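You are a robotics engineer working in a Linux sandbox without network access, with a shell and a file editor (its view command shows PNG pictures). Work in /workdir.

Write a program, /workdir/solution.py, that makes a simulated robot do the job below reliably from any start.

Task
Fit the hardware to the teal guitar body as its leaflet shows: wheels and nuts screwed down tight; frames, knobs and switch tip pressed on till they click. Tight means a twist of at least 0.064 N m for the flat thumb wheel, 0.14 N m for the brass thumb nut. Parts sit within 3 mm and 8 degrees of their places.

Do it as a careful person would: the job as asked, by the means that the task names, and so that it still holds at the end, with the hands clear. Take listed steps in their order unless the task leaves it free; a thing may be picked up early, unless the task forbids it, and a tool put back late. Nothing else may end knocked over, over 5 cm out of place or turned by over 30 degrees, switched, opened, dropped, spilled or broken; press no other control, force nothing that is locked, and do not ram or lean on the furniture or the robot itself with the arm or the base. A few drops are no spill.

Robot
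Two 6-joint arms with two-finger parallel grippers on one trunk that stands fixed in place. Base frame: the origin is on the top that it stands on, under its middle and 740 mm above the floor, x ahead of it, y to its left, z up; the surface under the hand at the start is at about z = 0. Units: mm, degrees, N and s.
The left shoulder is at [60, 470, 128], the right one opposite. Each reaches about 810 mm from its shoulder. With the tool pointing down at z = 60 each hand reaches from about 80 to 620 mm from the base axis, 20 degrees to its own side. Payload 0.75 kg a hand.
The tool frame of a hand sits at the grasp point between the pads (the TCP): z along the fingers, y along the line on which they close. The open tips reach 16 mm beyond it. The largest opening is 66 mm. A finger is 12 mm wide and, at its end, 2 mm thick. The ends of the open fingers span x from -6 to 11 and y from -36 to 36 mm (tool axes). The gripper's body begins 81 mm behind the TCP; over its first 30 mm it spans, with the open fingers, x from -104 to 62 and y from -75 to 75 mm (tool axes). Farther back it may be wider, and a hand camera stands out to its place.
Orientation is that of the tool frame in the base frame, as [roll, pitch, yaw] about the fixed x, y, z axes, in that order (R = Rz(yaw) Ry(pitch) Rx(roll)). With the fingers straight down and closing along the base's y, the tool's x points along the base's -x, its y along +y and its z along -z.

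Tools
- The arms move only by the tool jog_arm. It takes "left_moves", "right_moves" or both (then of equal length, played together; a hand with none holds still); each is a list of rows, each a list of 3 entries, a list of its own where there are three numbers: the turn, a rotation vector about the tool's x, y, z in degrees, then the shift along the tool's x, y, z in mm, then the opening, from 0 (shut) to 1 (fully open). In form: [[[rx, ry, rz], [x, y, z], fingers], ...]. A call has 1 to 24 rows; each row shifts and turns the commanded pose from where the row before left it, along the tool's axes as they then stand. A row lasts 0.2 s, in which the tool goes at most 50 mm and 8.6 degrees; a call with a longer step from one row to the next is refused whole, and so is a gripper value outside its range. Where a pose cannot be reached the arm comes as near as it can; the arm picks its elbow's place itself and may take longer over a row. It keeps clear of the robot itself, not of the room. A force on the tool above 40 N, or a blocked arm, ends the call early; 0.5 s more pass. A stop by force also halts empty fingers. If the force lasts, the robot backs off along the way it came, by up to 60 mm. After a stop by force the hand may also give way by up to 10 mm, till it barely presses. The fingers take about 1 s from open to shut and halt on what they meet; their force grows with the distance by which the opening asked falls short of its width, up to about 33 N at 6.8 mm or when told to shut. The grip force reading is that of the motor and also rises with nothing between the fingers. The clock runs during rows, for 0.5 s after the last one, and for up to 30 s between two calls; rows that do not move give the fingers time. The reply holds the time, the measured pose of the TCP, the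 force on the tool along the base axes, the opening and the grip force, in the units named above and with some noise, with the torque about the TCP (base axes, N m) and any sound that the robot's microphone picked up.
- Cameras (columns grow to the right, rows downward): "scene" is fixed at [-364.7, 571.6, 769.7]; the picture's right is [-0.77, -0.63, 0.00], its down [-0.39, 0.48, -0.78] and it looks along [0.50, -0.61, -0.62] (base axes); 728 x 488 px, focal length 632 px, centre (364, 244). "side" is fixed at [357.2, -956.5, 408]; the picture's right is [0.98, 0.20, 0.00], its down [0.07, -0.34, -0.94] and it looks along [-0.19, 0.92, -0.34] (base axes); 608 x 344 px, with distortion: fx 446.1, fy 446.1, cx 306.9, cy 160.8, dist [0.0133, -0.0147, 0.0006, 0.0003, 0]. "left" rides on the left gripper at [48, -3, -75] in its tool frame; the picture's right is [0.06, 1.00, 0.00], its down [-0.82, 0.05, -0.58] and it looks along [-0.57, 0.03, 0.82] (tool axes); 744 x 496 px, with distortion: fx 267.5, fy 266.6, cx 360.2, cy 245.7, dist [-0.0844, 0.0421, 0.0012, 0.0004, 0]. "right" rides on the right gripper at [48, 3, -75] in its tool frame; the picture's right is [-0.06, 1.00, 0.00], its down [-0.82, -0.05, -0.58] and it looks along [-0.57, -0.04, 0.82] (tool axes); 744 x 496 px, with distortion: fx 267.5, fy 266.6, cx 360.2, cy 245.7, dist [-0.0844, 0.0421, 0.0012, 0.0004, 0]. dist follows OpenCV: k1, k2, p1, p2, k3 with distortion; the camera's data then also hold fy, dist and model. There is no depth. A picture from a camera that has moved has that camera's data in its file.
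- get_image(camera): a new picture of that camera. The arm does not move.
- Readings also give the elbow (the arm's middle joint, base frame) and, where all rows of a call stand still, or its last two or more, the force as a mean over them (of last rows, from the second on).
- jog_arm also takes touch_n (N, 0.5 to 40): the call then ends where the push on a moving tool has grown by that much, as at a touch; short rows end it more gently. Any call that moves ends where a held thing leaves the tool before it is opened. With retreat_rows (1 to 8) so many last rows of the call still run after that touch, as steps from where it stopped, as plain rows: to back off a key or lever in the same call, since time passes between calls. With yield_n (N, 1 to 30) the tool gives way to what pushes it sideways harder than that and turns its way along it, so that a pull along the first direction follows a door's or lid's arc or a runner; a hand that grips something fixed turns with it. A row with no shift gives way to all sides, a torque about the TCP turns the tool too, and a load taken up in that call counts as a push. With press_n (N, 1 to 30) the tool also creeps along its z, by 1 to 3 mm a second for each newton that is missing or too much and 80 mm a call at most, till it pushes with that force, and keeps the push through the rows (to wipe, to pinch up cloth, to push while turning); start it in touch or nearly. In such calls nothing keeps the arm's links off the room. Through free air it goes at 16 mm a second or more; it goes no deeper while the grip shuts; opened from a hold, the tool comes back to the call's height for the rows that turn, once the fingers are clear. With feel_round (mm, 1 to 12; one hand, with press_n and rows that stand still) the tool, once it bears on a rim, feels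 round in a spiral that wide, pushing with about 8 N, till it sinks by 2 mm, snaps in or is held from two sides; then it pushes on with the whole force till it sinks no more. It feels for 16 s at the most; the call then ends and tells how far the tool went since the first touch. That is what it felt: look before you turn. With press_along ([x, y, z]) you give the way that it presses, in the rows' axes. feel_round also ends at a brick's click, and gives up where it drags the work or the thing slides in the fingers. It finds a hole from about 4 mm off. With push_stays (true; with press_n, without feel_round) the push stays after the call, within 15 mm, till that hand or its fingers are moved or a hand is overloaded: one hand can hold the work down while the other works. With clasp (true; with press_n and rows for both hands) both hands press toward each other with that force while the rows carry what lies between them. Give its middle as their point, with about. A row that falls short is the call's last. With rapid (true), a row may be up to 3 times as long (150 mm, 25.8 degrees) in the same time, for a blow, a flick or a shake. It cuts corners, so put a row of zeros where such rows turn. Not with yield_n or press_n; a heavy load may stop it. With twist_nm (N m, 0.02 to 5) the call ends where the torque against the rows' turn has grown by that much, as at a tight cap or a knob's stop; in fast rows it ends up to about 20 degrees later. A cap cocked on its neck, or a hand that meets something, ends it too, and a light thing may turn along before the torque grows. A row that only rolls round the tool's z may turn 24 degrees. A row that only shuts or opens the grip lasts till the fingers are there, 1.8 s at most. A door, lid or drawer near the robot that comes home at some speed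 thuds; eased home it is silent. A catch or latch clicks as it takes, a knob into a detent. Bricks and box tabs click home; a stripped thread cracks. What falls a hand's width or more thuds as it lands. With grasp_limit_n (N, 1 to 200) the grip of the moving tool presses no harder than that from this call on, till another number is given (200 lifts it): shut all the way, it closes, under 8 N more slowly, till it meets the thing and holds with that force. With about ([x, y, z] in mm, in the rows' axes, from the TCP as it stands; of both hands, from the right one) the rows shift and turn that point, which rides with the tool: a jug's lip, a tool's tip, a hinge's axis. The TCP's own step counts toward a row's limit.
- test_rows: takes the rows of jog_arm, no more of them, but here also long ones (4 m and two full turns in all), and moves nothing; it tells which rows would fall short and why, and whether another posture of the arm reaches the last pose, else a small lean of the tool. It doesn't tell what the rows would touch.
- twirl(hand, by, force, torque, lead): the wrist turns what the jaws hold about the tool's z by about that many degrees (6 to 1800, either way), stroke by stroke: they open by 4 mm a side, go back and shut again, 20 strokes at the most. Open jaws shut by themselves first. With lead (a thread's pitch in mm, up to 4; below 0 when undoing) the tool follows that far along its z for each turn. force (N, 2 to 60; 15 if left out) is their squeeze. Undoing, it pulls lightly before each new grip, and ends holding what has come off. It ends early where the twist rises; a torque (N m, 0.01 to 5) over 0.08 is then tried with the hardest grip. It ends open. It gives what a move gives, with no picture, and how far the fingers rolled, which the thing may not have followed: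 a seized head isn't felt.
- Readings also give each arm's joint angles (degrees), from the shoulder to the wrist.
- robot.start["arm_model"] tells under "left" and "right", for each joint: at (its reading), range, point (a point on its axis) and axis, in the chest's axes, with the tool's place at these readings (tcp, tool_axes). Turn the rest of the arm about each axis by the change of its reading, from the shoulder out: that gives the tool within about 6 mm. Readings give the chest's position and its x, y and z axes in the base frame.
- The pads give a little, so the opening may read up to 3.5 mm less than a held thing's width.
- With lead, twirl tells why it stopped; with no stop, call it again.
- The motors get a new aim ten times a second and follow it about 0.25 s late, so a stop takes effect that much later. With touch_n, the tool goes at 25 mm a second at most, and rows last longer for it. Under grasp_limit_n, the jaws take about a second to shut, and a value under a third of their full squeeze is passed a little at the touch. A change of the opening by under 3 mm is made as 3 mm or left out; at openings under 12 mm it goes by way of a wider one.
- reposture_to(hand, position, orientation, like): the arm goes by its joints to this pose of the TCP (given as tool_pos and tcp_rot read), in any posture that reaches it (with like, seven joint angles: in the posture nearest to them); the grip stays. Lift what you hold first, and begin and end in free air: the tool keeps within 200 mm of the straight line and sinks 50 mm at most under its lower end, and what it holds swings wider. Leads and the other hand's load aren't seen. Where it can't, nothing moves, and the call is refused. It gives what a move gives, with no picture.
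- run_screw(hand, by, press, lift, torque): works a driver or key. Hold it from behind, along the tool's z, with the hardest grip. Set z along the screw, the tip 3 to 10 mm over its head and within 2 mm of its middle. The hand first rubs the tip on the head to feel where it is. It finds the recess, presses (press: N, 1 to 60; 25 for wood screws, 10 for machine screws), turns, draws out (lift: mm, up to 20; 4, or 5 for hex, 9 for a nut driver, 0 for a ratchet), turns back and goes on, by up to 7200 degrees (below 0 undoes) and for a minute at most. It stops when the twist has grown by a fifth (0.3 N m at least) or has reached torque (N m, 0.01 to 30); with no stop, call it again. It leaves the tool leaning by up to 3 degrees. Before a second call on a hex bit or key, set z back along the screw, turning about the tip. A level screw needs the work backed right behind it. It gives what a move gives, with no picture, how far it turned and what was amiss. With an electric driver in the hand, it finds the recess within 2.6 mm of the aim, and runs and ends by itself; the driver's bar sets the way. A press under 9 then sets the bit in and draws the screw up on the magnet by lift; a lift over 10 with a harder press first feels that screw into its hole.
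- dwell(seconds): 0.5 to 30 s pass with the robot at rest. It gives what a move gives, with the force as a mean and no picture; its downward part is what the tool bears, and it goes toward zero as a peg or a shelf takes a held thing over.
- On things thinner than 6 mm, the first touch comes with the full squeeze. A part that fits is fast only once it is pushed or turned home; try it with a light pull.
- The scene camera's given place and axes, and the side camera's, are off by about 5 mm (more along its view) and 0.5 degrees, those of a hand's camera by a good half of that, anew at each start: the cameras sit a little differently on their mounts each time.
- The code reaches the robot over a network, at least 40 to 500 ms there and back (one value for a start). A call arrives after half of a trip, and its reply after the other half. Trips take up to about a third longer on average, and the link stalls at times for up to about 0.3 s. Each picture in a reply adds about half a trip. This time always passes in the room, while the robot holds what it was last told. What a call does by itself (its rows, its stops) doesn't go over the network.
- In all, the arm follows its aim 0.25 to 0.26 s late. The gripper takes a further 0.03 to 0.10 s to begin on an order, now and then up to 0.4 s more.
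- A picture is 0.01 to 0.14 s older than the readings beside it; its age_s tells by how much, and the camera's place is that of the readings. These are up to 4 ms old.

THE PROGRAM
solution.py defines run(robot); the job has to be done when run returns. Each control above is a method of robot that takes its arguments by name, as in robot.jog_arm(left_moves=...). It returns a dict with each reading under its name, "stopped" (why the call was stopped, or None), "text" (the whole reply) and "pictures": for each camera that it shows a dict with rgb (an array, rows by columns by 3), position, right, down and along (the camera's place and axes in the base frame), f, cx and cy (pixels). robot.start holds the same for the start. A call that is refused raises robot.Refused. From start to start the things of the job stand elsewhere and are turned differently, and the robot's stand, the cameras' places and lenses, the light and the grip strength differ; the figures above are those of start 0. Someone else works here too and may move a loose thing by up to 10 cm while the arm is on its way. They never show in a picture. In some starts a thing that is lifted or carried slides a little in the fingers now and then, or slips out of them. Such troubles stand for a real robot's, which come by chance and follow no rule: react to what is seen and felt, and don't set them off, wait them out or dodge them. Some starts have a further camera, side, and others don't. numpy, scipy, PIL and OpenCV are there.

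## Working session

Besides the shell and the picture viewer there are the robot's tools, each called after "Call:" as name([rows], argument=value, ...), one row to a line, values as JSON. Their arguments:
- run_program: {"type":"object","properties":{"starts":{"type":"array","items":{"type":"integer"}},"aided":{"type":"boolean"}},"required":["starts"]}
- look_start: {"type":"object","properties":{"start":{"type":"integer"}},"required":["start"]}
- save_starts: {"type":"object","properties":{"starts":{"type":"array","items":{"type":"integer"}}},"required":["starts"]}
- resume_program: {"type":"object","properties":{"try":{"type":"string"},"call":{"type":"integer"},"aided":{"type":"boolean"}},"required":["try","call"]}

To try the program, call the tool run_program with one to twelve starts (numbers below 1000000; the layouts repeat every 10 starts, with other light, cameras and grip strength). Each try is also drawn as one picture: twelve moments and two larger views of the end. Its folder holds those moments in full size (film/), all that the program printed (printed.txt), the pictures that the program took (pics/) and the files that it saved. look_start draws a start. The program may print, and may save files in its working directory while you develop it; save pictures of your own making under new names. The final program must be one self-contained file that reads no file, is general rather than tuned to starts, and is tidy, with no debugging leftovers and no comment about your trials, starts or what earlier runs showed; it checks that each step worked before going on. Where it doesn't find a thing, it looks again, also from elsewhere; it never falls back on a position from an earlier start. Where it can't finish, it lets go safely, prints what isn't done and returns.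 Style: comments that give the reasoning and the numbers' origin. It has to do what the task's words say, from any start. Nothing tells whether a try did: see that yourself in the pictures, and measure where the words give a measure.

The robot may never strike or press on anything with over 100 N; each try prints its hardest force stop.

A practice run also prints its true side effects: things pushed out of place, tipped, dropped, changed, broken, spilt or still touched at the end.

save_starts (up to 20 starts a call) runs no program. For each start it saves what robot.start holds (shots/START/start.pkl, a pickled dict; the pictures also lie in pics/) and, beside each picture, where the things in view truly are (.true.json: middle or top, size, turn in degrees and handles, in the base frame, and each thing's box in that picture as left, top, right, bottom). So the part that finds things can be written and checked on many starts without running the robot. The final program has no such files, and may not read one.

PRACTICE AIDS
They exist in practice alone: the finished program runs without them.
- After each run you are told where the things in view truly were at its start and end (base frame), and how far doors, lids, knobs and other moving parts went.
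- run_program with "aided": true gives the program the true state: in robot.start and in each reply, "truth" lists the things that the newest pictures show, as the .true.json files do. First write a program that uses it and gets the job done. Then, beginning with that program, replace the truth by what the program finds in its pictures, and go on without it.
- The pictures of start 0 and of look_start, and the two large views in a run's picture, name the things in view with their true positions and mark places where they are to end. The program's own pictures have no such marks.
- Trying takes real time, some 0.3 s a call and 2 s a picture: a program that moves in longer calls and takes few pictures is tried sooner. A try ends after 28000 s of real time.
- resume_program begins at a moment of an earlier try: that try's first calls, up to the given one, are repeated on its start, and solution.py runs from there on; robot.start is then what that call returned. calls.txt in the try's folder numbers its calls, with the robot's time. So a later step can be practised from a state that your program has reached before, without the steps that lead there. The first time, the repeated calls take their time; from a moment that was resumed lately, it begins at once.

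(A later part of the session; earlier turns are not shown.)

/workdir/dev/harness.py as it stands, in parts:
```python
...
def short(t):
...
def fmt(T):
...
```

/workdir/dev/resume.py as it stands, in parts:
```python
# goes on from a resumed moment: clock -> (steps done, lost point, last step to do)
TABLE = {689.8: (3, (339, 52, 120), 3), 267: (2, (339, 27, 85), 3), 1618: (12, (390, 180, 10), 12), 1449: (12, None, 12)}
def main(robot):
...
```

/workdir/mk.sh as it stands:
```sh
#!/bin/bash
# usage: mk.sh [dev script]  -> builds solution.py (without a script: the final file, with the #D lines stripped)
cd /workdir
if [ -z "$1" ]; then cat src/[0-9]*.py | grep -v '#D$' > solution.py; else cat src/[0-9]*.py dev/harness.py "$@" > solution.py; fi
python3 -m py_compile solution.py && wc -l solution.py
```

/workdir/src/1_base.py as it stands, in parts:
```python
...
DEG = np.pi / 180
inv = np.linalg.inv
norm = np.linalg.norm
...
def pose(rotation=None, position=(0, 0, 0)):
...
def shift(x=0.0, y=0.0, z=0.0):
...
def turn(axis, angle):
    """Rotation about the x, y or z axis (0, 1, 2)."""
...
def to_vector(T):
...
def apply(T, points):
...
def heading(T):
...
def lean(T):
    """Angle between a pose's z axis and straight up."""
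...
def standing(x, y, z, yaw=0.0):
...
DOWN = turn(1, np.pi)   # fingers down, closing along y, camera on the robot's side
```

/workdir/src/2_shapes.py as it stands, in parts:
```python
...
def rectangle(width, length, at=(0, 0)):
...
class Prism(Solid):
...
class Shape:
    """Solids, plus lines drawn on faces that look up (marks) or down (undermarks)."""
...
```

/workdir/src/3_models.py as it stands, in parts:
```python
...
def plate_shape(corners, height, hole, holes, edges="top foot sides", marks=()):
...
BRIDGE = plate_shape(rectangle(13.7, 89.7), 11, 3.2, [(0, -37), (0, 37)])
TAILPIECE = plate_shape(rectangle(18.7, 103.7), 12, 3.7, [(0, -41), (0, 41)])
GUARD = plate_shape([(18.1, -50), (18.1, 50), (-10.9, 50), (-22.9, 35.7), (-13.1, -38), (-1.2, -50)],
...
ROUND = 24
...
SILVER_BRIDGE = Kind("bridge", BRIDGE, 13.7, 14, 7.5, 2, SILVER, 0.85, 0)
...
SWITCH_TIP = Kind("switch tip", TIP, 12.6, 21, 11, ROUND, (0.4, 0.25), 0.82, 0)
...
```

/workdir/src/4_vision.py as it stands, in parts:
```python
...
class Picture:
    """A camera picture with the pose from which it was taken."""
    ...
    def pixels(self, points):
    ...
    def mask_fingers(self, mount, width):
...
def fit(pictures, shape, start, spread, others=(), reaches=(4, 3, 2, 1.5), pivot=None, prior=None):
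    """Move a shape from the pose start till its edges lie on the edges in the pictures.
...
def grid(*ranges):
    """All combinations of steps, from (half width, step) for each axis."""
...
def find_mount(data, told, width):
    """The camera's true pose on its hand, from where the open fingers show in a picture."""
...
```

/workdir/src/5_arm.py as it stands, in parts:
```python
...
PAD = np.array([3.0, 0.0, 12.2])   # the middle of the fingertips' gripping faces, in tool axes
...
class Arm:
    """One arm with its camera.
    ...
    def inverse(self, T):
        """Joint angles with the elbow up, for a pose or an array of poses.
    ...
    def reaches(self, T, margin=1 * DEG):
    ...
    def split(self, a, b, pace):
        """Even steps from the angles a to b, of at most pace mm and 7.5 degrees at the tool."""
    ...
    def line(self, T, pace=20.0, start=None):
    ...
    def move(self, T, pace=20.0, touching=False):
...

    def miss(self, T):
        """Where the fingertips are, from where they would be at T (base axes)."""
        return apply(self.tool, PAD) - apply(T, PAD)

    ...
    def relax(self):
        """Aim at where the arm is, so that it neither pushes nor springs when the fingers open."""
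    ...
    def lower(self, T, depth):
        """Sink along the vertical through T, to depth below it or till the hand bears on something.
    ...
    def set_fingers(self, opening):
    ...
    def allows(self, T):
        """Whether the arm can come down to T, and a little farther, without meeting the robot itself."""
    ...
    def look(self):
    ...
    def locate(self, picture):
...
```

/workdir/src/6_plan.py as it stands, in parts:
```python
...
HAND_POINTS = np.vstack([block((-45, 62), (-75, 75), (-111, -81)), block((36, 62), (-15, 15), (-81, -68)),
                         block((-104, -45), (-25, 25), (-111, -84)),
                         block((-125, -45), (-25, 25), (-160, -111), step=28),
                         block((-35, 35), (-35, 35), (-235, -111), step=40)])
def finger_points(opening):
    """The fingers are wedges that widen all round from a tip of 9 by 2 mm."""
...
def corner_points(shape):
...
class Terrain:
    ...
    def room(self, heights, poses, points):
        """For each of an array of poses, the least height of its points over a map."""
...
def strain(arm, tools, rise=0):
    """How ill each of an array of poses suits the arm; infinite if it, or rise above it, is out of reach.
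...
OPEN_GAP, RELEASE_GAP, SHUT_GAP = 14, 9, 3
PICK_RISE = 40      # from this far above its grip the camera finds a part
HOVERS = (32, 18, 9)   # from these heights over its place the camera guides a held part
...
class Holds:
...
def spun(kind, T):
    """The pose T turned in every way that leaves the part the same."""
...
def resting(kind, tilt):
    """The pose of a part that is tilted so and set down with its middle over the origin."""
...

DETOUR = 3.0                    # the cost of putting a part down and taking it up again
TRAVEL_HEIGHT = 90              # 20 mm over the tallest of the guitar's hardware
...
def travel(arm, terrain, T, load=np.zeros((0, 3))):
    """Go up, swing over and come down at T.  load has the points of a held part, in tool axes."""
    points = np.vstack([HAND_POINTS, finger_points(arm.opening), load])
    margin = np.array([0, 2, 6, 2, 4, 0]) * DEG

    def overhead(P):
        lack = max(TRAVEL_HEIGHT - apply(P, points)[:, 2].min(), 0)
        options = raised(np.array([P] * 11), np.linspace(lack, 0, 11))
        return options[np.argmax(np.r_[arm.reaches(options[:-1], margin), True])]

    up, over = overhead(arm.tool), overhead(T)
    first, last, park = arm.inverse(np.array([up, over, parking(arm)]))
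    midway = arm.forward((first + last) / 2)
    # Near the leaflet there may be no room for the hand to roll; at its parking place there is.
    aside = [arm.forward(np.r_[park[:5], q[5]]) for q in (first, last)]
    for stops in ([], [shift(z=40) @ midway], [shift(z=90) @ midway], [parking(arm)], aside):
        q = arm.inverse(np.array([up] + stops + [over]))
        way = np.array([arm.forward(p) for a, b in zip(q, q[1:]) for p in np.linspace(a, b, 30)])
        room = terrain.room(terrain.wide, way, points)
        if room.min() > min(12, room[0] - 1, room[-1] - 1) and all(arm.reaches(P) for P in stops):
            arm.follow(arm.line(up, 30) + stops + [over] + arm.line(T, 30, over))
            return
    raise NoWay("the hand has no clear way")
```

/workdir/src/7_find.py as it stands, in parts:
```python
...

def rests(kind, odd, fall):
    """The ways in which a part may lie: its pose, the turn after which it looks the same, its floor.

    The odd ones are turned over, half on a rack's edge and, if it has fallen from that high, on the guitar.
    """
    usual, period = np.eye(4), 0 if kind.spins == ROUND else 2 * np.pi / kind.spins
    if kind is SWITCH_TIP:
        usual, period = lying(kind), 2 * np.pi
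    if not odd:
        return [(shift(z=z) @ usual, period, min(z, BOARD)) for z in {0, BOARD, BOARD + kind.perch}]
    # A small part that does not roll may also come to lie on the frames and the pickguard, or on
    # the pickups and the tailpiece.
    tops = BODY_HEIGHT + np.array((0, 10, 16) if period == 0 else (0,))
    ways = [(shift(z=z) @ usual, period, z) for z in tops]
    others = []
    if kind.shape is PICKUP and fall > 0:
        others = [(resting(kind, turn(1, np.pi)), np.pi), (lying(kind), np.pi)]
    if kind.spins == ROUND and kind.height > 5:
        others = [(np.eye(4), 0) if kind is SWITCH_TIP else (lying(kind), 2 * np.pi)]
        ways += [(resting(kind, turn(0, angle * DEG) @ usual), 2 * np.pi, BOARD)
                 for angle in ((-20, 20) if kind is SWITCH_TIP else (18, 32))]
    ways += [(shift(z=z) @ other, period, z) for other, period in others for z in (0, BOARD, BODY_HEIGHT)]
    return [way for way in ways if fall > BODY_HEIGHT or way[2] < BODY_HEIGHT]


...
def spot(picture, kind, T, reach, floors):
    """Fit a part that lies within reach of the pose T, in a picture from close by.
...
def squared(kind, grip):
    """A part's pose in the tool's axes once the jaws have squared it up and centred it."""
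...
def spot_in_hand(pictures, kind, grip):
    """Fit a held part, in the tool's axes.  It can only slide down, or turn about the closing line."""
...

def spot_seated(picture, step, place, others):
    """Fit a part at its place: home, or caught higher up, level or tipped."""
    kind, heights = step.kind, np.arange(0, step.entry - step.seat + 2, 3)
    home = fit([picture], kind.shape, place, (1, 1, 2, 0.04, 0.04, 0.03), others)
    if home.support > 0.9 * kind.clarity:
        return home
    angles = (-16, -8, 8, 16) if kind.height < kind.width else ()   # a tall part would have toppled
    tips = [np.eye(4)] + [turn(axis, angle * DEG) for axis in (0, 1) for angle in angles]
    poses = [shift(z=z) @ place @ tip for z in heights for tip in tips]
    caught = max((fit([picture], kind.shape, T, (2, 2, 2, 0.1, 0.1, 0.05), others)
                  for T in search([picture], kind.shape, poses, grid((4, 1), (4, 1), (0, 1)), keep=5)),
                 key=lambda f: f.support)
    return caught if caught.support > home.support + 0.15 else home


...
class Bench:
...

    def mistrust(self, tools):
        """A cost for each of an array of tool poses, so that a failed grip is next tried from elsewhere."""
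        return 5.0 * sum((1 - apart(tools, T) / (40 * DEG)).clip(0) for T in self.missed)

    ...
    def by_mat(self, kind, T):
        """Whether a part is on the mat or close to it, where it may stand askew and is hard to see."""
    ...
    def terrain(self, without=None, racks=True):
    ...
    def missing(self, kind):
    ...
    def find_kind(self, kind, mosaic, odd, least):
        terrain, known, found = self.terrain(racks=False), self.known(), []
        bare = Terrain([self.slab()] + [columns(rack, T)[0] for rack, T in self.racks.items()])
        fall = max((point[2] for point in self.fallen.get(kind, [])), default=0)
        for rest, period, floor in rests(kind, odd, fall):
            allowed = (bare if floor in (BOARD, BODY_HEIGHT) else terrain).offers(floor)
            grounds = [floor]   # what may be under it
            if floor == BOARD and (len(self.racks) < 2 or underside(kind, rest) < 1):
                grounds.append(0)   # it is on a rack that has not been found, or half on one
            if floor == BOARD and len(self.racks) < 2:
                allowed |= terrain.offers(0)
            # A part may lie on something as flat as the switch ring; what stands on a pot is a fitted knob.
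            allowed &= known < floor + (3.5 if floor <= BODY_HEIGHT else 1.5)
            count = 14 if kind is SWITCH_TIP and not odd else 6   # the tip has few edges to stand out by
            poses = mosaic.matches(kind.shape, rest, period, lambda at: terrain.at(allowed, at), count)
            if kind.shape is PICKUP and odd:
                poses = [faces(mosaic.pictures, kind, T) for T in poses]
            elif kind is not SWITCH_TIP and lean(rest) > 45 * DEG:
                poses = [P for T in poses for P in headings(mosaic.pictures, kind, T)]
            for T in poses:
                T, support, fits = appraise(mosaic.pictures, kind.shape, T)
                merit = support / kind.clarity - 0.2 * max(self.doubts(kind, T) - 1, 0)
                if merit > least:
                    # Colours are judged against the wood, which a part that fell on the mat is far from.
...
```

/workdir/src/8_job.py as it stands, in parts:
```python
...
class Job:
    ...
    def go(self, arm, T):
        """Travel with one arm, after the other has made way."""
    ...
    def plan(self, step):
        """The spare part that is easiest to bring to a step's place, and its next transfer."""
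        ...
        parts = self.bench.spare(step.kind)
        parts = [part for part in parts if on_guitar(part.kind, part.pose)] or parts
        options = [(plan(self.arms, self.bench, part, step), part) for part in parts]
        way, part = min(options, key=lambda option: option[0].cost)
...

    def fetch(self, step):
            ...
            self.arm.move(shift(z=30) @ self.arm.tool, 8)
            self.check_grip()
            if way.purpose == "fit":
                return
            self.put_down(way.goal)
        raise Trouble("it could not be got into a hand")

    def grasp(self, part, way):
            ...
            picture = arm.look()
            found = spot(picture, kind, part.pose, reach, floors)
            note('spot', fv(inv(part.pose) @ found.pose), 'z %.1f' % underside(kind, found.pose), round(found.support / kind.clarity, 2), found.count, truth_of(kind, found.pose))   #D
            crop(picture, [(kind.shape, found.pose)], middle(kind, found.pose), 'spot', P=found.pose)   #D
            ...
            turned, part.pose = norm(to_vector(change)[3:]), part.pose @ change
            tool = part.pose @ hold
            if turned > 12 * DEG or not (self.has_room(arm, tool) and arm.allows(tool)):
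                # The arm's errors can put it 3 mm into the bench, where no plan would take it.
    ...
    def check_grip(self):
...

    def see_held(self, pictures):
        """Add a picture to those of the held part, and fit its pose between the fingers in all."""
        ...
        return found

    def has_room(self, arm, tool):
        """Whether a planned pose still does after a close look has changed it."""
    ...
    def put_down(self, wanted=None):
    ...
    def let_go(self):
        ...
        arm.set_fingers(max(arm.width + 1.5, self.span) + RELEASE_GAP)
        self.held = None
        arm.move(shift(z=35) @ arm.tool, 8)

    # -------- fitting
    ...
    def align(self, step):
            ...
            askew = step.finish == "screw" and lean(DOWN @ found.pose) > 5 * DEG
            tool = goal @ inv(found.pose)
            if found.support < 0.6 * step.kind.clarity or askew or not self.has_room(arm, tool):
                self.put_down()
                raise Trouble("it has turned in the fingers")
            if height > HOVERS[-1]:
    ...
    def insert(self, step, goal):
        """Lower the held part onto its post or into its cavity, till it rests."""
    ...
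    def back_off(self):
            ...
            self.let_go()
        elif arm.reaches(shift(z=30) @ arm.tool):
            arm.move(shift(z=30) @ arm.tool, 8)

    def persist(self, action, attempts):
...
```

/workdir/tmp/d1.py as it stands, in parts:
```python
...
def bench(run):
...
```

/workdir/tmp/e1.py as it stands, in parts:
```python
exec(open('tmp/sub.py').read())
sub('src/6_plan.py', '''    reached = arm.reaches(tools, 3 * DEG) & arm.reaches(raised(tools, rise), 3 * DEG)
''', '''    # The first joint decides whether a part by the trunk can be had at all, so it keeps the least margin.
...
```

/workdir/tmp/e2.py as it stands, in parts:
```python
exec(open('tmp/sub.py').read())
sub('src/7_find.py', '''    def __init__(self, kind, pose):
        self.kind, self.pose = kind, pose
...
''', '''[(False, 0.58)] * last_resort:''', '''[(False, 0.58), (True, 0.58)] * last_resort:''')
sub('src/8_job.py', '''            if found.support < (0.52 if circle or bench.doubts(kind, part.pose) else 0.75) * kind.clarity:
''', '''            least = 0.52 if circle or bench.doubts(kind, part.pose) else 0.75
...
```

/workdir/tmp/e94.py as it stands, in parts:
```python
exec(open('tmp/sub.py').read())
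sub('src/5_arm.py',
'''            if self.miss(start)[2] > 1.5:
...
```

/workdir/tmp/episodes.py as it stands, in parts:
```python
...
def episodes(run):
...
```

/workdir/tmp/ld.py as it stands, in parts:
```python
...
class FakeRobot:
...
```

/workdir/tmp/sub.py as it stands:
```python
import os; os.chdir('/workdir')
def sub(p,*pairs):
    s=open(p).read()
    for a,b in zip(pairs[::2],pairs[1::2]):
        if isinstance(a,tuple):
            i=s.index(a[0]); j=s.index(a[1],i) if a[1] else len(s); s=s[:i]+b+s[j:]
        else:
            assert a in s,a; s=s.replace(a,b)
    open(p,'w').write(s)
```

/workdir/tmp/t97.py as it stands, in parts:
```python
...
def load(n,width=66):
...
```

View /workdir/tmp/span.png

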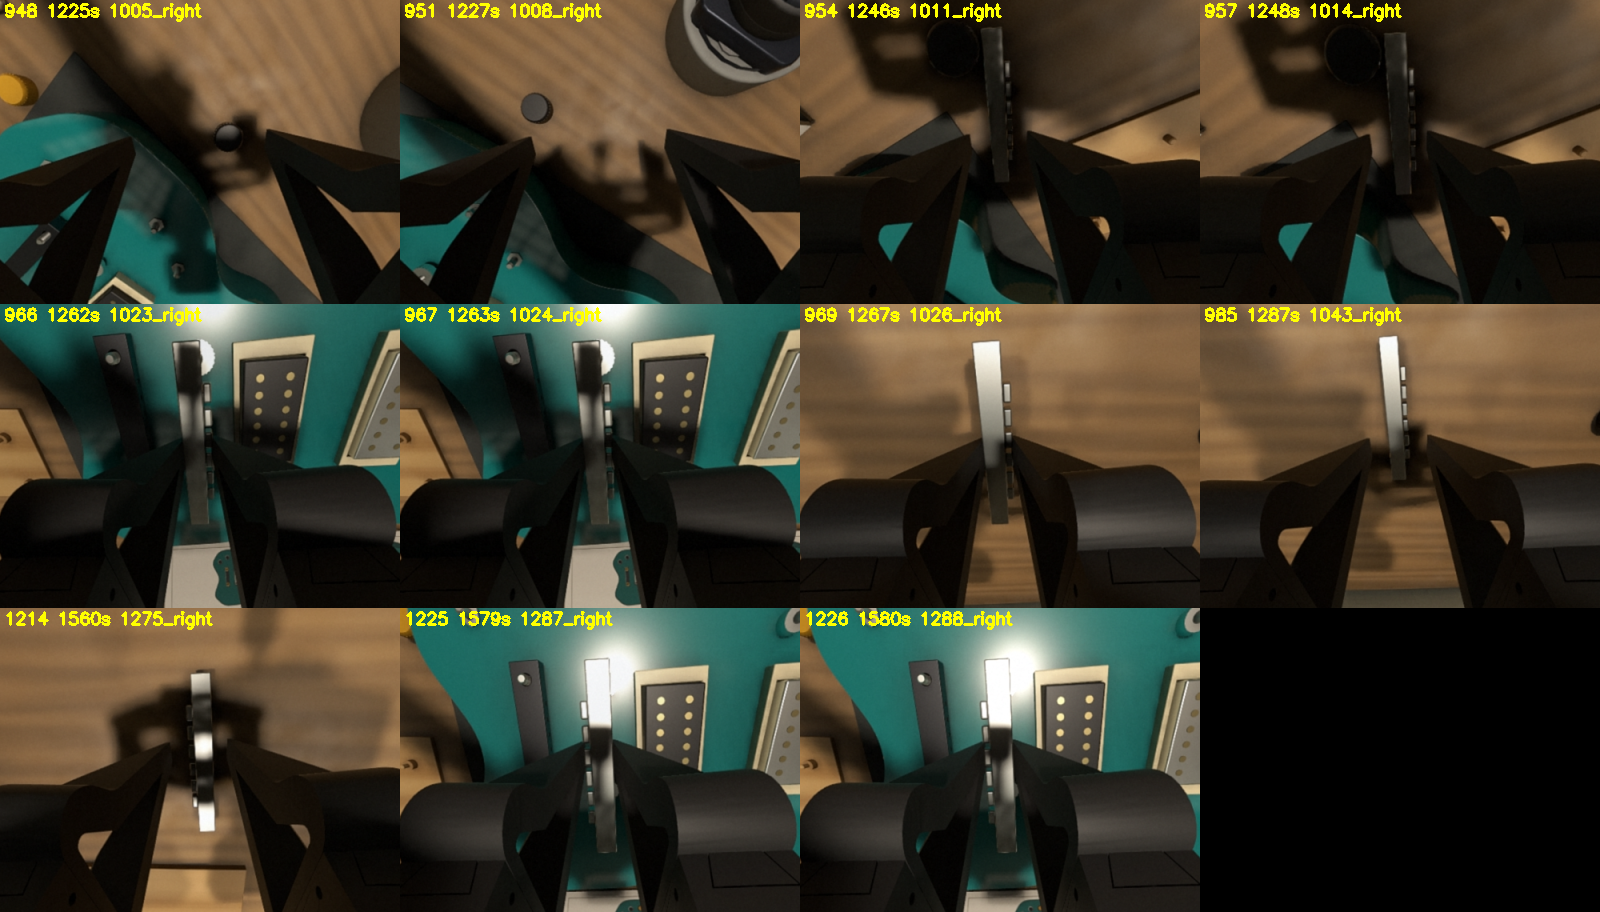

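```bash
cd /workdir && python3 - <<'E'
exec(open('tmp/sub.py').read())
sub('src/5_arm.py',
'''    def miss(self, T):''',
'''    def above(self, height):
        """The pose that much higher; with the hand leaning about its fingertips if the arm is too short."""
        tool, out = self.tool, self.tool[:2, 3] - self.shoulder[:2]
        pivot = standing(*apply(tool, PAD), np.arctan2(out[1], out[0]))
        options = np.array([shift(z=height) @ pivot @ turn(1, angle * DEG) @ inv(pivot) @ tool
                            for angle in sorted(range(-30, 31, 3), key=abs)])
        return options[self.reaches(options, np.array([0, 1, 4, 1, 1, 0]) * DEG).argmax()]

    def miss(self, T):''')
sub('src/6_plan.py',
'''    up, over = overhead(arm.tool), overhead(T)
''',
'''    up, over = overhead(arm.tool), overhead(T)
    if terrain.room(terrain.wide, up[None], points)[0] < 5:   # it would drag along what it is in
        up = arm.above(max(TRAVEL_HEIGHT - apply(arm.tool, points)[:, 2].min(), 0))
''')
sub('src/8_job.py',
'''        self.held = None
        arm.move(shift(z=35) @ arm.tool, 8)
''','''        self.held = None
        arm.move(arm.above(35), 8)
''',
'''        elif arm.reaches(shift(z=30) @ arm.tool):
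            arm.move(shift(z=30) @ arm.tool, 8)
''','''        elif arm.reaches(arm.above(30)):
            arm.move(arm.above(30), 8)
''',
'''            tool = goal @ inv(found.pose)
            if found.support < 0.6 * step.kind.clarity or askew or not self.has_room(arm, tool):
''','''            tool = goal @ inv(found.pose)
            workable = self.has_room(arm, tool) and arm.reaches(shift(z=above + HOVERS[1]) @ tool)
            if found.support < 0.6 * step.kind.clarity or askew or not workable:
''')
E
cat > tmp/q283.py <<'E'
exec(open('tmp/ld.py').read())
import json
def picture_of(path,arm,width):
    d=json.load(open(path+'.json')); d['rgb']=cv2.imread(path+'.png')[...,::-1].copy()
    p=Picture(d); p.arm=arm; p.q=arm.inverse(p.told@inv(arm.told_mount)); arm.locate(p); p.mask_fingers(arm.mount,width); return p
if __name__=='__main__':
  a=Arm(FakeRobot(3),'left',[])
  for f in sorted(glob.glob('runs/054_start283/pics/*_left.json')):
    n=int(f.split('/')[-1][:-10])
    if not 288<n<326: continue
    d=json.load(open(f)); C=pose(np.array([d['right'],d['down'],d['along']]).T,d['position'])
    T=C@inv(a.told_mount); a.q=a.inverse(T); U=a.above(30); V=a.above(50)
    print(n,np.round(apply(T,PAD),1),np.round(a.q/DEG,1),'lean %.1f'%(lean(T@DOWN)/DEG),a.reaches(shift(z=30)@T),np.round(a.inverse(U)/DEG),np.round(norm(to_vector(inv(T)@U)[3:])/DEG),np.round(norm(to_vector(inv(T)@V)[3:])/DEG))
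  a=Arm(FakeRobot(0),'right',[]); out=[]
  p=picture_of('runs/054_start280/pics/557_right',a,28)
  T=p.tool@shift(*PAD); T=standing(*T[:2,3],0,93*DEG)
  best=max((spot(p,SILVER_BRIDGE,standing(*T[:2,3],z,y*DEG),14,[z]) for z in (-6,0,6) for y in (93,3)),key=lambda f:f.support); print(best.support,fmt(best.pose))
  best=fit([p],BRIDGE,best.pose,(4,4,4,0.1,0.1,0.1)); print(best.support,fmt(best.pose))
  for z in (11,14):
    X,Y=np.meshgrid(np.arange(-50,50,0.1),np.arange(-10,10,0.1)); P=np.c_[Y.ravel(),X.ravel(),0*X.ravel()+z]
    uv=p.pixels(apply(best.pose,P)).reshape(*X.shape,2).astype(np.float32); im=cv2.remap(cv2.imread('runs/054_start280/pics/557_right.png'),uv[...,0],uv[...,1],cv2.INTER_CUBIC)
    for k in range(0,1000,50): cv2.line(im,(k,0),(k,12),(0,255,255))
    for k in range(0,200,50): cv2.line(im,(0,k),(12,k),(0,255,255))
    out.append(im)
  cv2.imwrite('tmp/a.png',np.vstack(out))
E
python3 tmp/q283.py; grep -n "^def plate_shape" -A8 src/3_models.py; grep -n "^class Prism" -A14 src/2_shapes.py; grep -n "^class Shape" -A12 src/2_shapes.py; grep -n "^POLES" src/3_models.py; grep -n "^def flat\|^def lean\|^def middle\|^def heading(\|^def underside" -A4 src/*.py | cut -d- -f3-; grep -n "^HAND_POINTS" -B8 -A8 src/6_plan.py
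```

```text
290 [346.3 -61.2  93.6] [-69.4  53.6  30.6  21.8  89.5 111.5] lean 22.7 False [-70.  50.  32.  22.  89. 111.] 3.0 3.0
292 [340.3 -56.7  75.9] [-69.8  51.9  37.2  21.9  86.1 109.6] lean 22.4 True [-70.  53.  29.  22.  92. 112.] 0.0 0.0
295 [341.1 -59.1  73. ] [-69.8  50.8  39.9  22.   83.2 108.3] lean 22.8 True [-70.  51.  33.  22.  89. 111.] 0.0 0.0
313 [343.6 -59.7 101.3] [-69.5  51.4  33.4  21.6  88.3 111.2] lean 22.6 True [-70.  55.  21.  22.  97. 115.] 0.0 3.0
315 [338.5 -54.3  77.2] [-65.1  63.6  11.2   8.3 103.3 115.5] lean 8.2 False [-65.  56.  21.   8.  98. 115.] 3.0 6.0
317 [340.8 -55.5  60.4] [-65.1  65.3  11.2   8.7 102.1 116.4] lean 8.5 False [-65.  57.  23.   9.  96. 115.] 3.0 6.0
324 [341.4 -56.6  55.1] [-65.1  65.8  11.2   8.6 101.7 115.9] lean 8.5 False [-65.  57.  23.   9.  96. 115.] 3.0 6.0
0.9548872180451128 (535.5 -345.5 -7.0|0.0 0.0 90.9)
0.952755905511811 (535.9 -345.5 -8.3|-2.5 -0.1 91.0)
74:def plate_shape(corners, height, hole, holes, edges="top foot sides", marks=()):
75-    return Shape([Prism(corners, 0, height, edges)],
76-                 [along_circle(hole, height, at) for at in holes] + list(marks),
77-                 [along_circle(hole, 0, at) for at in holes])
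78-
79-
80-def frame_shape():
81-    outer, inner, height = (47.2, 90), (39.6, 71.6), 9
82-    bars = [Prism(rectangle(3.8, 90, (side * 21.7, 0)), 0, height, "") for side in (-1, 1)]
96:class Prism(Solid):
97-    def __init__(self, corners, z0, z1, edges="top foot sides"):
98-        self.corners, self.z0, self.z1, self.edges = np.array(corners, float), z0, z1, edges
99-        self.top, self.foot = along_edges(corners, z1), along_edges(corners, z0)
100-        side = np.roll(self.corners, -1, 0) - self.corners
101-        self.normals = np.c_[side[:, 1], -side[:, 0]] / norm(side, axis=1)[:, None]
102-
103-    def uprights(self, eye):
104-        near = (self.normals * (eye[:2] - self.corners)).sum(1) > 0
105-        return [(corner, corner) for corner in self.corners[near != np.roll(near, 1)]]
106-
107-    def crossed(self, start, ray, enter, leave, margin):
108-        room = (self.normals * self.corners).sum(1) + margin - start @ self.normals.T
109-        rate = ray @ self.normals.T
110-        t = room / np.where(np.abs(rate) < 1e-9, 1e-9, rate)
115:class Shape:
116-    """Solids, plus lines drawn on faces that look up (marks) or down (undermarks)."""
117-
118-    def __init__(self, solids, marks=(), undermarks=()):
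119-        self.solids, self.marks, self.undermarks = list(solids), list(marks), list(undermarks)
120-
121-    def contour(self, eye, smallest=0):
122-        """Points on the edges that the eye can see, and the edges' directions."""
123-        lines = [line for solid in self.solids for line in solid.contour(eye)]
124-        lines += [line for line in self.marks if facing(eye, line[0][0, 2]) > 0]
125-        lines += [line for line in self.undermarks if facing(eye, line[0][0, 2]) < 0]
126-        lines = [line for line in lines if len(line[0]) and np.ptp(line[0], axis=0).max() > smallest]
127-        points, directions = (np.vstack(a) for a in zip(*lines, np.zeros((2, 0, 3))))
88:POLES = Shape([Prism(rectangle(37.5, 69.6), 0, 34, "")],
src/1_base.py:62:def heading(T):
    return np.arctan2(T[1, 0], T[0, 0])


src/1_base.py:66:def lean(T):
    """Angle between a pose's z axis and straight up."""
    return np.arccos(np.clip(T[2, 2], -1, 1))


src/1_base.py:71:def flat(T):
    """Whether a pose is upright or upside down."""
    return abs(T[2, 2]) > np.cos(8 * DEG)



src/6_plan.py:29:def underside(kind, T):
    return apply(T, corner_points(kind.shape))[:, 2].min()


src/6_plan.py:33:def middle(kind, T):
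    return apply(T, (0, 0, kind.height / 2))


def columns(shape, T):
3-# ---------------------------------------------------------------- room for the hand
4-
5-def block(*ranges, step=20):
6-    axes = [np.linspace(a, b, int((b - a) / step) + 2) for a, b in ranges]
7-    return np.stack(np.meshgrid(*axes), -1).reshape(-1, 3)
8-
9-
10-# Behind the fingers (tool axes): their rail, the camera, the housing opposite it, the wrist.
11:HAND_POINTS = np.vstack([block((-45, 62), (-75, 75), (-111, -81)), block((36, 62), (-15, 15), (-81, -68)),
12-                         block((-104, -45), (-25, 25), (-111, -84)),
13-                         block((-125, -45), (-25, 25), (-160, -111), step=28),
14-                         block((-35, 35), (-35, 35), (-235, -111), step=40)])
15-
16-
17-def finger_points(opening):
18-    """The fingers are wedges that widen all round from a tip of 9 by 2 mm."""
19-    return np.array([(x, side * (opening / 2 + y), 16.2 - s)
```

View /workdir/tmp/a.png

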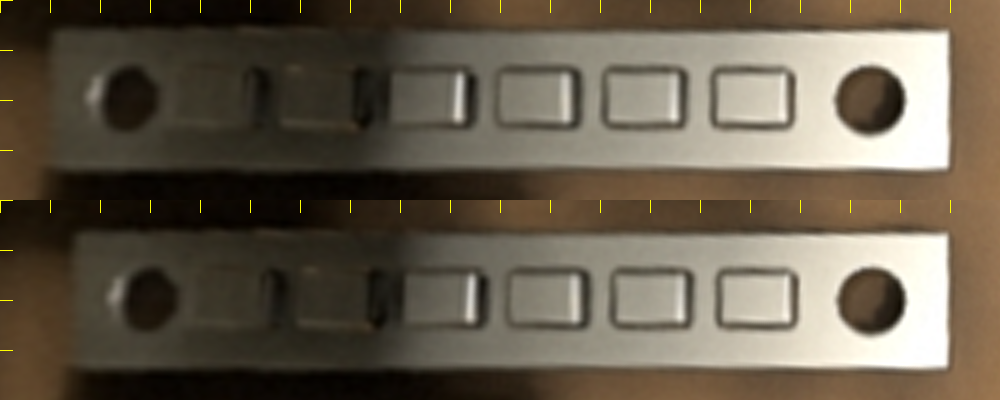

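```bash
cd /workdir && sed -n 17,27p src/6_plan.py; grep -n "^class Terrain" -A42 src/6_plan.py | cut -d- -f2-; python3 - <<'E'
exec(open('tmp/sub.py').read())
sub('src/3_models.py',
'''TAILPIECE = plate_shape(''',
'''# The saddles hardly show from above, but they tell which way up a bridge is.
SADDLES = [Prism(rectangle(5.7, 7.5, (0, y)), 11, 14, "top sides") for y in np.linspace(-26, 26, 6)]
SADDLED_BRIDGE = Shape(BRIDGE.solids + SADDLES, BRIDGE.marks, BRIDGE.undermarks)
# On its side it takes up the same room, and is picked up in the same way: this is its pose then.
ON_SIDE = shift(z=13.7 / 2) @ turn(1, np.pi / 2) @ shift(z=-11 / 2)
TAILPIECE = plate_shape(''')
sub('src/7_find.py',
'''    if kind.spins == ROUND and kind.height > 5:
        others = [(np.eye(4), 0)''',
'''    if kind is SILVER_BRIDGE and fall > TUMBLE:
        others = [(ON_SIDE, np.pi)]
    if kind.spins == ROUND and kind.height > 5:
        others = [(np.eye(4), 0)''',
'''def rests(kind, odd, fall):''',
'''TUMBLE = 25   # a part that goes missing above this height has had a fall, and was not just moved


def rests(kind, odd, fall):''',
'''        fall = max((point[2] for point in self.fallen.get(kind, [])), default=0)
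        for rest, period, floor in rests(kind, odd, fall):''',
'''        for rest, period, floor in rests(kind, odd, self.fall(kind)):''',
'''            elif kind is not SWITCH_TIP and lean(rest) > 45 * DEG:''',
'''            elif kind.spins == ROUND and kind is not SWITCH_TIP and lean(rest) > 45 * DEG:''',
'''    def mistrust(self, tools):''',
'''    def fall(self, kind):
        """The greatest height at which a part of a kind has gone missing."""
        return max((point[2] for point in self.fallen.get(kind, [])), default=0)

    def mistrust(self, tools):''',
'''def spot_seated(picture, step, place, others):''',
'''def bridge_roll(picture, grip):
    """By how much a bridge that is held as if upright is rolled about its length, and its true pose."""
    kind, centre = SILVER_BRIDGE._replace(shape=SADDLED_BRIDGE), shift(z=SILVER_BRIDGE.height / 2)
    fits = {roll: spot_in_hand([picture], kind, grip @ centre @ turn(1, roll * DEG) @ inv(centre))
            for roll in (0, 90, -90, 180)}
    note('rolls', {roll: round(f.support, 2) for roll, f in fits.items()})   #D
    roll = max(fits, key=lambda roll: fits[roll].support - 0.1 * (roll == 180))   # it seldom lands so
    return roll * DEG, fits[roll].pose


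def spot_seated(picture, step, place, others):''')
sub('src/6_plan.py',
'''DETOUR = 3.0 ''',
'''def plan_tipping(arm, bench, grip, roll):
    """A pose on a free spot for a bridge that is held with this roll, from which it falls over.

    From its side it passes its balance after 41 degrees.  The hand can lean by 50, before its
    rail comes down on the bench.
    """
    kind, terrain = SILVER_BRIDGE, bench.terrain()
    tilted, rims = resting(kind, turn(1, roll - np.sign(roll) * 50 * DEG)), corner_points(kind.shape)
    goals = np.array([standing(x + 330, y, 0, yaw) @ tilted
                      for x, y, yaw in grid((270, 30), (450, 30), (np.pi, 15 * DEG))])
    goals = goals[terrain.room(terrain.wide, goals, 1.2 * rims) > -3]
    tools = goals @ inv(grip)
    headroom = terrain.room(terrain.wide, tools, HAND_POINTS)
    cost = strain(arm, tools, PICK_RISE) + strain(arm, tools @ shift(z=-BACK_OUT)) - headroom.clip(0, 14) / 2
    cost[(headroom < 6) | (terrain.room(terrain.wide, tools, finger_points(kind.width)) < -3)] = np.inf
    note('tipping spots', np.isfinite(cost).sum(), cost.min(), headroom[cost.argmin()])   #D
    for i in np.argsort(cost)[:min(np.isfinite(cost).sum(), 60)]:
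        if not bench.by_mat(kind, goals[i]) and arm.allows(tools[i]):
            return goals[i]
    return None


BACK_OUT = 25                   # by so much leaning fingers are drawn back to be clear of a part
DETOUR = 3.0 ''')
sub('src/8_job.py',
'''        options = [(plan(self.arms''',
'''        for part in parts if step.kind is SILVER_BRIDGE else []:
            while lean(part.pose) > 60 * DEG:   # which way up it is will be seen between the fingers
                part.pose = max(spun(part.kind, part.pose) @ inv(ON_SIDE), key=lambda T: T[2, 2])
        options = [(plan(self.arms''',
'''            self.check_grip()
            if way.purpose == "fit":
                return
''',
'''            self.check_grip()
            if self.may_be_rolled(step.kind) and self.roll_bridge_over():
                continue
            if way.purpose == "fit":
                return
''',
'''            found = spot(picture, kind, part.pose, reach, floors)
''',
'''            found, higher = spot(picture, kind, part.pose, reach, floors), 0
            if self.may_be_rolled(kind):
                aside = spot(picture, kind, part.pose @ ON_SIDE, reach, floors)
                if aside.support > found.support:   # to be rolled over, it has to stand out of the jaws
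                    found, higher = aside._replace(pose=aside.pose @ inv(ON_SIDE)), 2
''',
'''            tool = part.pose @ hold
            if turned''',
'''            tool = shift(z=higher) @ part.pose @ hold
            if turned''',
'''    def see_held(self, pictures):''',
'''    def may_be_rolled(self, kind):
        return kind is SILVER_BRIDGE and self.bench.fall(kind) > TUMBLE

    def roll_bridge_over(self):
        """If the held bridge is not upright, stand it on an edge and let it tip; False if it is."""
        arm, kind = self.arm, self.held
        roll, grip = bridge_roll(arm.look(), self.grip)
        if not roll:
            return False
        goal = plan_tipping(arm, self.bench, grip, roll)
        if goal is None:
            self.put_down()
            return True
        tool = goal @ inv(grip)
        self.go(arm, shift(z=30) @ tool)
        self.check_grip()
        for height in (20, 13, 6):
            arm.move(shift(z=height) @ tool)
        arm.lower(tool, 12)
        note('tipping', fmt(goal), arm.miss(tool), arm.force)   #D
        arm.relax()
        arm.set_fingers(self.span + RELEASE_GAP)
        self.held, self.lost = None, apply(arm.tool, PAD)
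        # Straight up, the lower finger would tip it back.
        arm.move(arm.tool @ shift(z=-BACK_OUT), 8)
        return True

    def see_held(self, pictures):''')
E
cat > tmp/q280.py <<'E'
exec(open('tmp/q283.py').read().split("if __name__")[0])
note=print
def arm_of(run,n):
    a=Arm(FakeRobot(n),'right',[]); f=sorted(glob.glob(f'runs/{run}/pics/00[1-9]_right.json'))[0][:-5]
    d=json.load(open(f+'.json')); d['rgb']=cv2.imread(f+'.png')[...,::-1].copy(); a.mount,s=find_mount(d,a.told_mount,66); return a
a=arm_of('054_start280',0)
for n in (1023,1026,1287):
    p=picture_of(f'runs/054_start280/pics/{n}_right',a,12.5); T=p.tool@shift(*PAD)
    grip=squared(SILVER_BRIDGE,inv(p.tool)@standing(*T[:2,3],T[2,3]-7.5,heading(T)+np.pi/2))
    t=time.time(); print(n,bridge_roll(p,grip)[0]/DEG,round(time.time()-t,1),'lean',lean(p.tool@DOWN)/DEG)
for n in (557,1011,1014,1043,1275):
    p=picture_of(f'runs/054_start280/pics/{n}_right',a,28); T=p.tool@shift(*PAD)
    at={557:(535,-346,93),1011:(0,0,0)}.get(n); ray=T[:3,3]; T=standing(*T[:2,3],-5,heading(T)+np.pi/2)
    u=spot(p,SILVER_BRIDGE,T,14,[-5]); v=spot(p,SILVER_BRIDGE,T@ON_SIDE,14,[-5]); print(n,'upright %.2f side %.2f'%(u.support,v.support),fmt(u.pose),fmt(v.pose@inv(ON_SIDE)))
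sys.path.insert(0,'tmp')
from episodes import episodes
for run in sorted(glob.glob('runs/053_*')):
    run=run[5:]; a=arm_of(run,int(run[-1])); P,calls,_=episodes(run)
    # upright bridges in the hand: the first picture over the bridge's posts after the tailpiece
    last=max(i for i,p in enumerate(P[:-1]) if 0) if 0 else None
    C=[]
    for p in P:
        d=json.load(open(p[4][:-4]+'.json')); T=pose(np.array([d['right'],d['down'],d['along']]).T,d['position'])@inv(a.told_mount); x=apply(T,PAD)
        if p[1]=='right' and abs(x[0]-338)<14 and abs(x[1]+104)<12 and 95<x[2]<120: C.append(p[4][:-4])
    for f in C[:1]:
        p=picture_of(f,a,12.5); T=p.tool@shift(*PAD)
        grip=squared(SILVER_BRIDGE,inv(p.tool)@standing(*T[:2,3],T[2,3]-7.5,np.pi/2))
        print(f,bridge_roll(p,grip)[0]/DEG)
E
python3 tmp/q280.py
```

```text
def finger_points(opening):
    """The fingers are wedges that widen all round from a tip of 9 by 2 mm."""
    return np.array([(x, side * (opening / 2 + y), 16.2 - s)
                     for s in (0, 4, 9, 15, 22, 30, 40, 52, 66, 82)
                     for x in np.linspace(-1 - 0.36 * s, 8 + 0.2 * s, 3)
                     for y in (0.1 * s, min(1.9 + 0.457 * s, 34)) for side in (-1, 1)])


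def corner_points(shape):
    return np.vstack([rim[0] for solid in shape.solids for rim in (solid.top, solid.foot)])

43:class Terrain:
    """A height map of all that the hand has to stay above.

    Nothing on the bench overhangs, so from a pose that is clear the way straight up is too.
    """

    CELL, CORNER, SIZE = 2.0, np.array([-300, -900]), (600, 900)

    def __init__(self, columns):
        heights = np.zeros(self.SIZE, np.float32)
        for height, outline in sorted(columns, key=lambda column: column[0]):
            cv2.fillPoly(heights, [self.cells(np.asarray(outline))[:, ::-1].copy()], float(height))
        # Things are grown by 2 mm for the fingers, which the camera guides, and by 10 mm for the rest.
        self.heights, self.near, self.wide = heights, self.grown(heights, 2), self.grown(heights, 10)

    def grown(self, heights, radius):
        n = 2 * int(radius / self.CELL) + 1
        return cv2.dilate(heights, cv2.getStructuringElement(cv2.MORPH_ELLIPSE, (n, n)))

    def cells(self, points):
        cells = np.round((points[..., :2] - self.CORNER) / self.CELL).astype(np.int32)
        return cells.clip(0, np.array(self.SIZE, np.int32) - 1)

    def at(self, heights, points):
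        cells = self.cells(np.asarray(points))
        return heights[cells[..., 0], cells[..., 1]]

    def offers(self, floor):
        """A map of where there is something to lie on at this height, give or take 10 mm sideways."""
        return self.grown((np.abs(self.heights - floor) < 2.5).astype(np.uint8), 10) > 0

    def room(self, heights, poses, points):
        """For each of an array of poses, the least height of its points over a map."""
        rooms = []
        for some in np.array_split(poses, len(poses) // 500 + 1):
            placed = points @ some[:, :3, :3].transpose(0, 2, 1) + some[:, None, :3, 3]
            rooms.append((placed[..., 2] - self.at(heights, placed)).min(1))
        return np.concatenate(rooms)


def raised(poses, heights):
    poses = poses.copy()
    poses[..., 2, 3] += heights
rolls {0: np.float64(0.37), 90: np.float64(0.37), -90: np.float64(0.63), 180: np.float64(0.49)}
1023 -90.0 0.5 lean 1.6351321640407654
rolls {0: np.float64(0.43), 90: np.float64(0.25), -90: np.float64(0.66), 180: np.float64(0.48)}
1026 -90.0 0.5 lean 3.287475967949512
rolls {0: np.float64(0.36), 90: np.float64(0.55), -90: np.float64(0.22), 180: np.float64(0.39)}
1287 90.0 0.5 lean 15.272060424730197
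557 upright 0.90 side 0.66 (534.3 -345.5 -2.7|0.0 0.0 -88.8) (534.4 -344.0 -8.0|-0.1 0.0 -88.5)
1011 upright 0.55 side 0.82 (472.2 -267.7 -5.2|0.0 0.0 62.0) (474.3 -267.6 -5.5|-0.2 -0.0 61.6)
1014 upright 0.61 side 0.83 (479.8 -268.7 -5.1|0.0 0.0 62.4) (473.6 -267.3 -6.4|0.1 0.0 62.3)
1043 upright 0.59 side 0.80 (519.2 -418.9 -6.0|0.0 0.0 -92.4) (517.1 -420.2 -5.9|-0.1 0.0 -92.9)
1275 upright 0.62 side 0.71 (515.8 -419.9 -4.4|0.0 0.0 87.2) (515.7 -421.6 -7.1|0.1 0.0 86.9)
rolls {0: np.float64(0.76), 90: np.float64(0.55), -90: np.float64(0.57), 180: np.float64(0.91)}
runs/053_start270/pics/669_right 180.0
rolls {0: np.float64(0.75), 90: np.float64(0.56), -90: np.float64(0.51), 180: np.float64(0.81)}
runs/053_start271/pics/546_right 0.0
rolls {0: np.float64(0.84), 90: np.float64(0.55), -90: np.float64(0.69), 180: np.float64(0.85)}
runs/053_start272/pics/520_right 0.0
rolls {0: np.float64(0.66), 90: np.float64(0.55), -90: np.float64(0.57), 180: np.float64(0.82)}
runs/053_start273/pics/533_right 180.0
rolls {0: np.float64(0.78), 90: np.float64(0.52), -90: np.float64(0.52), 180: np.float64(0.93)}
runs/053_start274/pics/554_right 180.0
rolls {0: np.float64(0.8), 90: np.float64(0.52), -90: np.float64(0.55), 180: np.float64(0.71)}
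runs/053_start275/pics/595_right 0.0
rolls {0: np.float64(0.77), 90: np.float64(0.53), -90: np.float64(0.52), 180: np.float64(0.89)}
runs/053_start276/pics/654_right 180.0
rolls {0: np.float64(0.79), 90: np.float64(0.5), -90: np.float64(0.52), 180: np.float64(0.92)}
runs/053_start277/pics/551_right 180.0
```

```bash
cd /workdir && python3 - <<'E'
exec(open('tmp/sub.py').read())
sub('src/7_find.py',
'''            for roll in (0, 90, -90, 180)}''','''            for roll in (0, 90, -90)}''',
'''    roll = max(fits, key=lambda roll: fits[roll].support - 0.1 * (roll == 180))   # it seldom lands so
''','''    roll = max(fits, key=lambda roll: fits[roll].support)
''')
sub('dev/resume.py','TABLE = {689.8:','TABLE = {726.2: (7, (430, -200, 120), 7), 689.8:')
E
./mk.sh dev/resume.py
```

```text
2874 solution.py
```

Call:
resume_program(try="054_start280", call=521, aided=true)

```text
start 280: the program ran to its end; ended at 1209 s after 335 calls; force stops 0; side effects: none; picture: runs/055_start280/film.png
truly, at the start (base frame, mm): silver pickup middle [85.0, 195.0, 17.0], turned 68.0 degrees; black pickup middle [299.0, 231.0, 17.0], turned -29.0 degrees; silver bridge middle [535.0, -346.0, 7.0], turned 93.0 degrees; black tailpiece middle [77.0, -309.0, 6.0], turned -106.0 degrees; black switch ring middle [432.0, 236.0, 16.0], turned -91.0 degrees; white pickguard middle [432.0, 341.0, 16.0], turned -91.0 degrees; cream pickup frame middle [195.0, 278.0, 5.0], turned -61.0 degrees; cream pickup frame middle [315.0, 328.0, 5.0], turned -68.0 degrees; flat thumb wheel middle [363.0, -298.0, 15.0], turned -94.0 degrees; brass thumb nut middle [266.0, -422.0, 6.0], turned -98.0 degrees; flat thumb wheel middle [418.0, -302.0, 15.0], turned -94.0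 degrees; brass thumb nut middle [332.0, -426.0, 12.0], turned 137.0 degrees; gold guitar knob middle [191.0, -454.0, 8.0], turned -104.0 degrees; gold guitar knob middle [245.0, -258.0, 8.0], turned -179.0 degrees; black guitar knob middle [138.0, -103.0, 8.0], turned 57.0 degrees; black guitar knob middle [520.0, -270.0, 8.0], turned 73.0 degrees
truly, at the end (base frame, mm): silver pickup middle [340.0, 28.0, 41.0], turned -90.0 degrees; black pickup middle [340.0, -58.0, 41.0], turned -89.0 degrees; silver bridge middle [340.0, -105.0, 59.0], turned -90.0 degrees; black tailpiece middle [340.0, -152.0, 51.0], turned -90.0 degrees; black switch ring middle [432.0, 236.0, 16.0], turned -91.0 degrees; white pickguard middle [432.0, 341.0, 16.0], turned -91.0 degrees; cream pickup frame middle [340.0, -58.0, 47.0], turned 93.0 degrees; cream pickup frame middle [340.0, 28.0, 47.0], turned -90.0 degrees; flat thumb wheel middle [377.0, -104.0, 49.0], turned -77.0 degrees; brass thumb nut middle [266.0, -422.0, 6.0], turned -98.0 degrees; flat thumb wheel middle [303.0, -104.0, 49.0], turned -63.0 degrees; brass thumb nut middle [332.0, -428.0, 12.0], turned 137.0 degrees; gold guitar knob middle [191.0, -454.0, 8.0], turned -104.0 degrees; gold guitar knob middle [245.0, -258.0, 8.0], turned -179.0 degrees; black guitar knob middle [138.0, -103.0, 8.0], turned 57.0 degrees; black guitar knob middle [520.0, -270.0, 8.0], turned 72.0 degrees
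```

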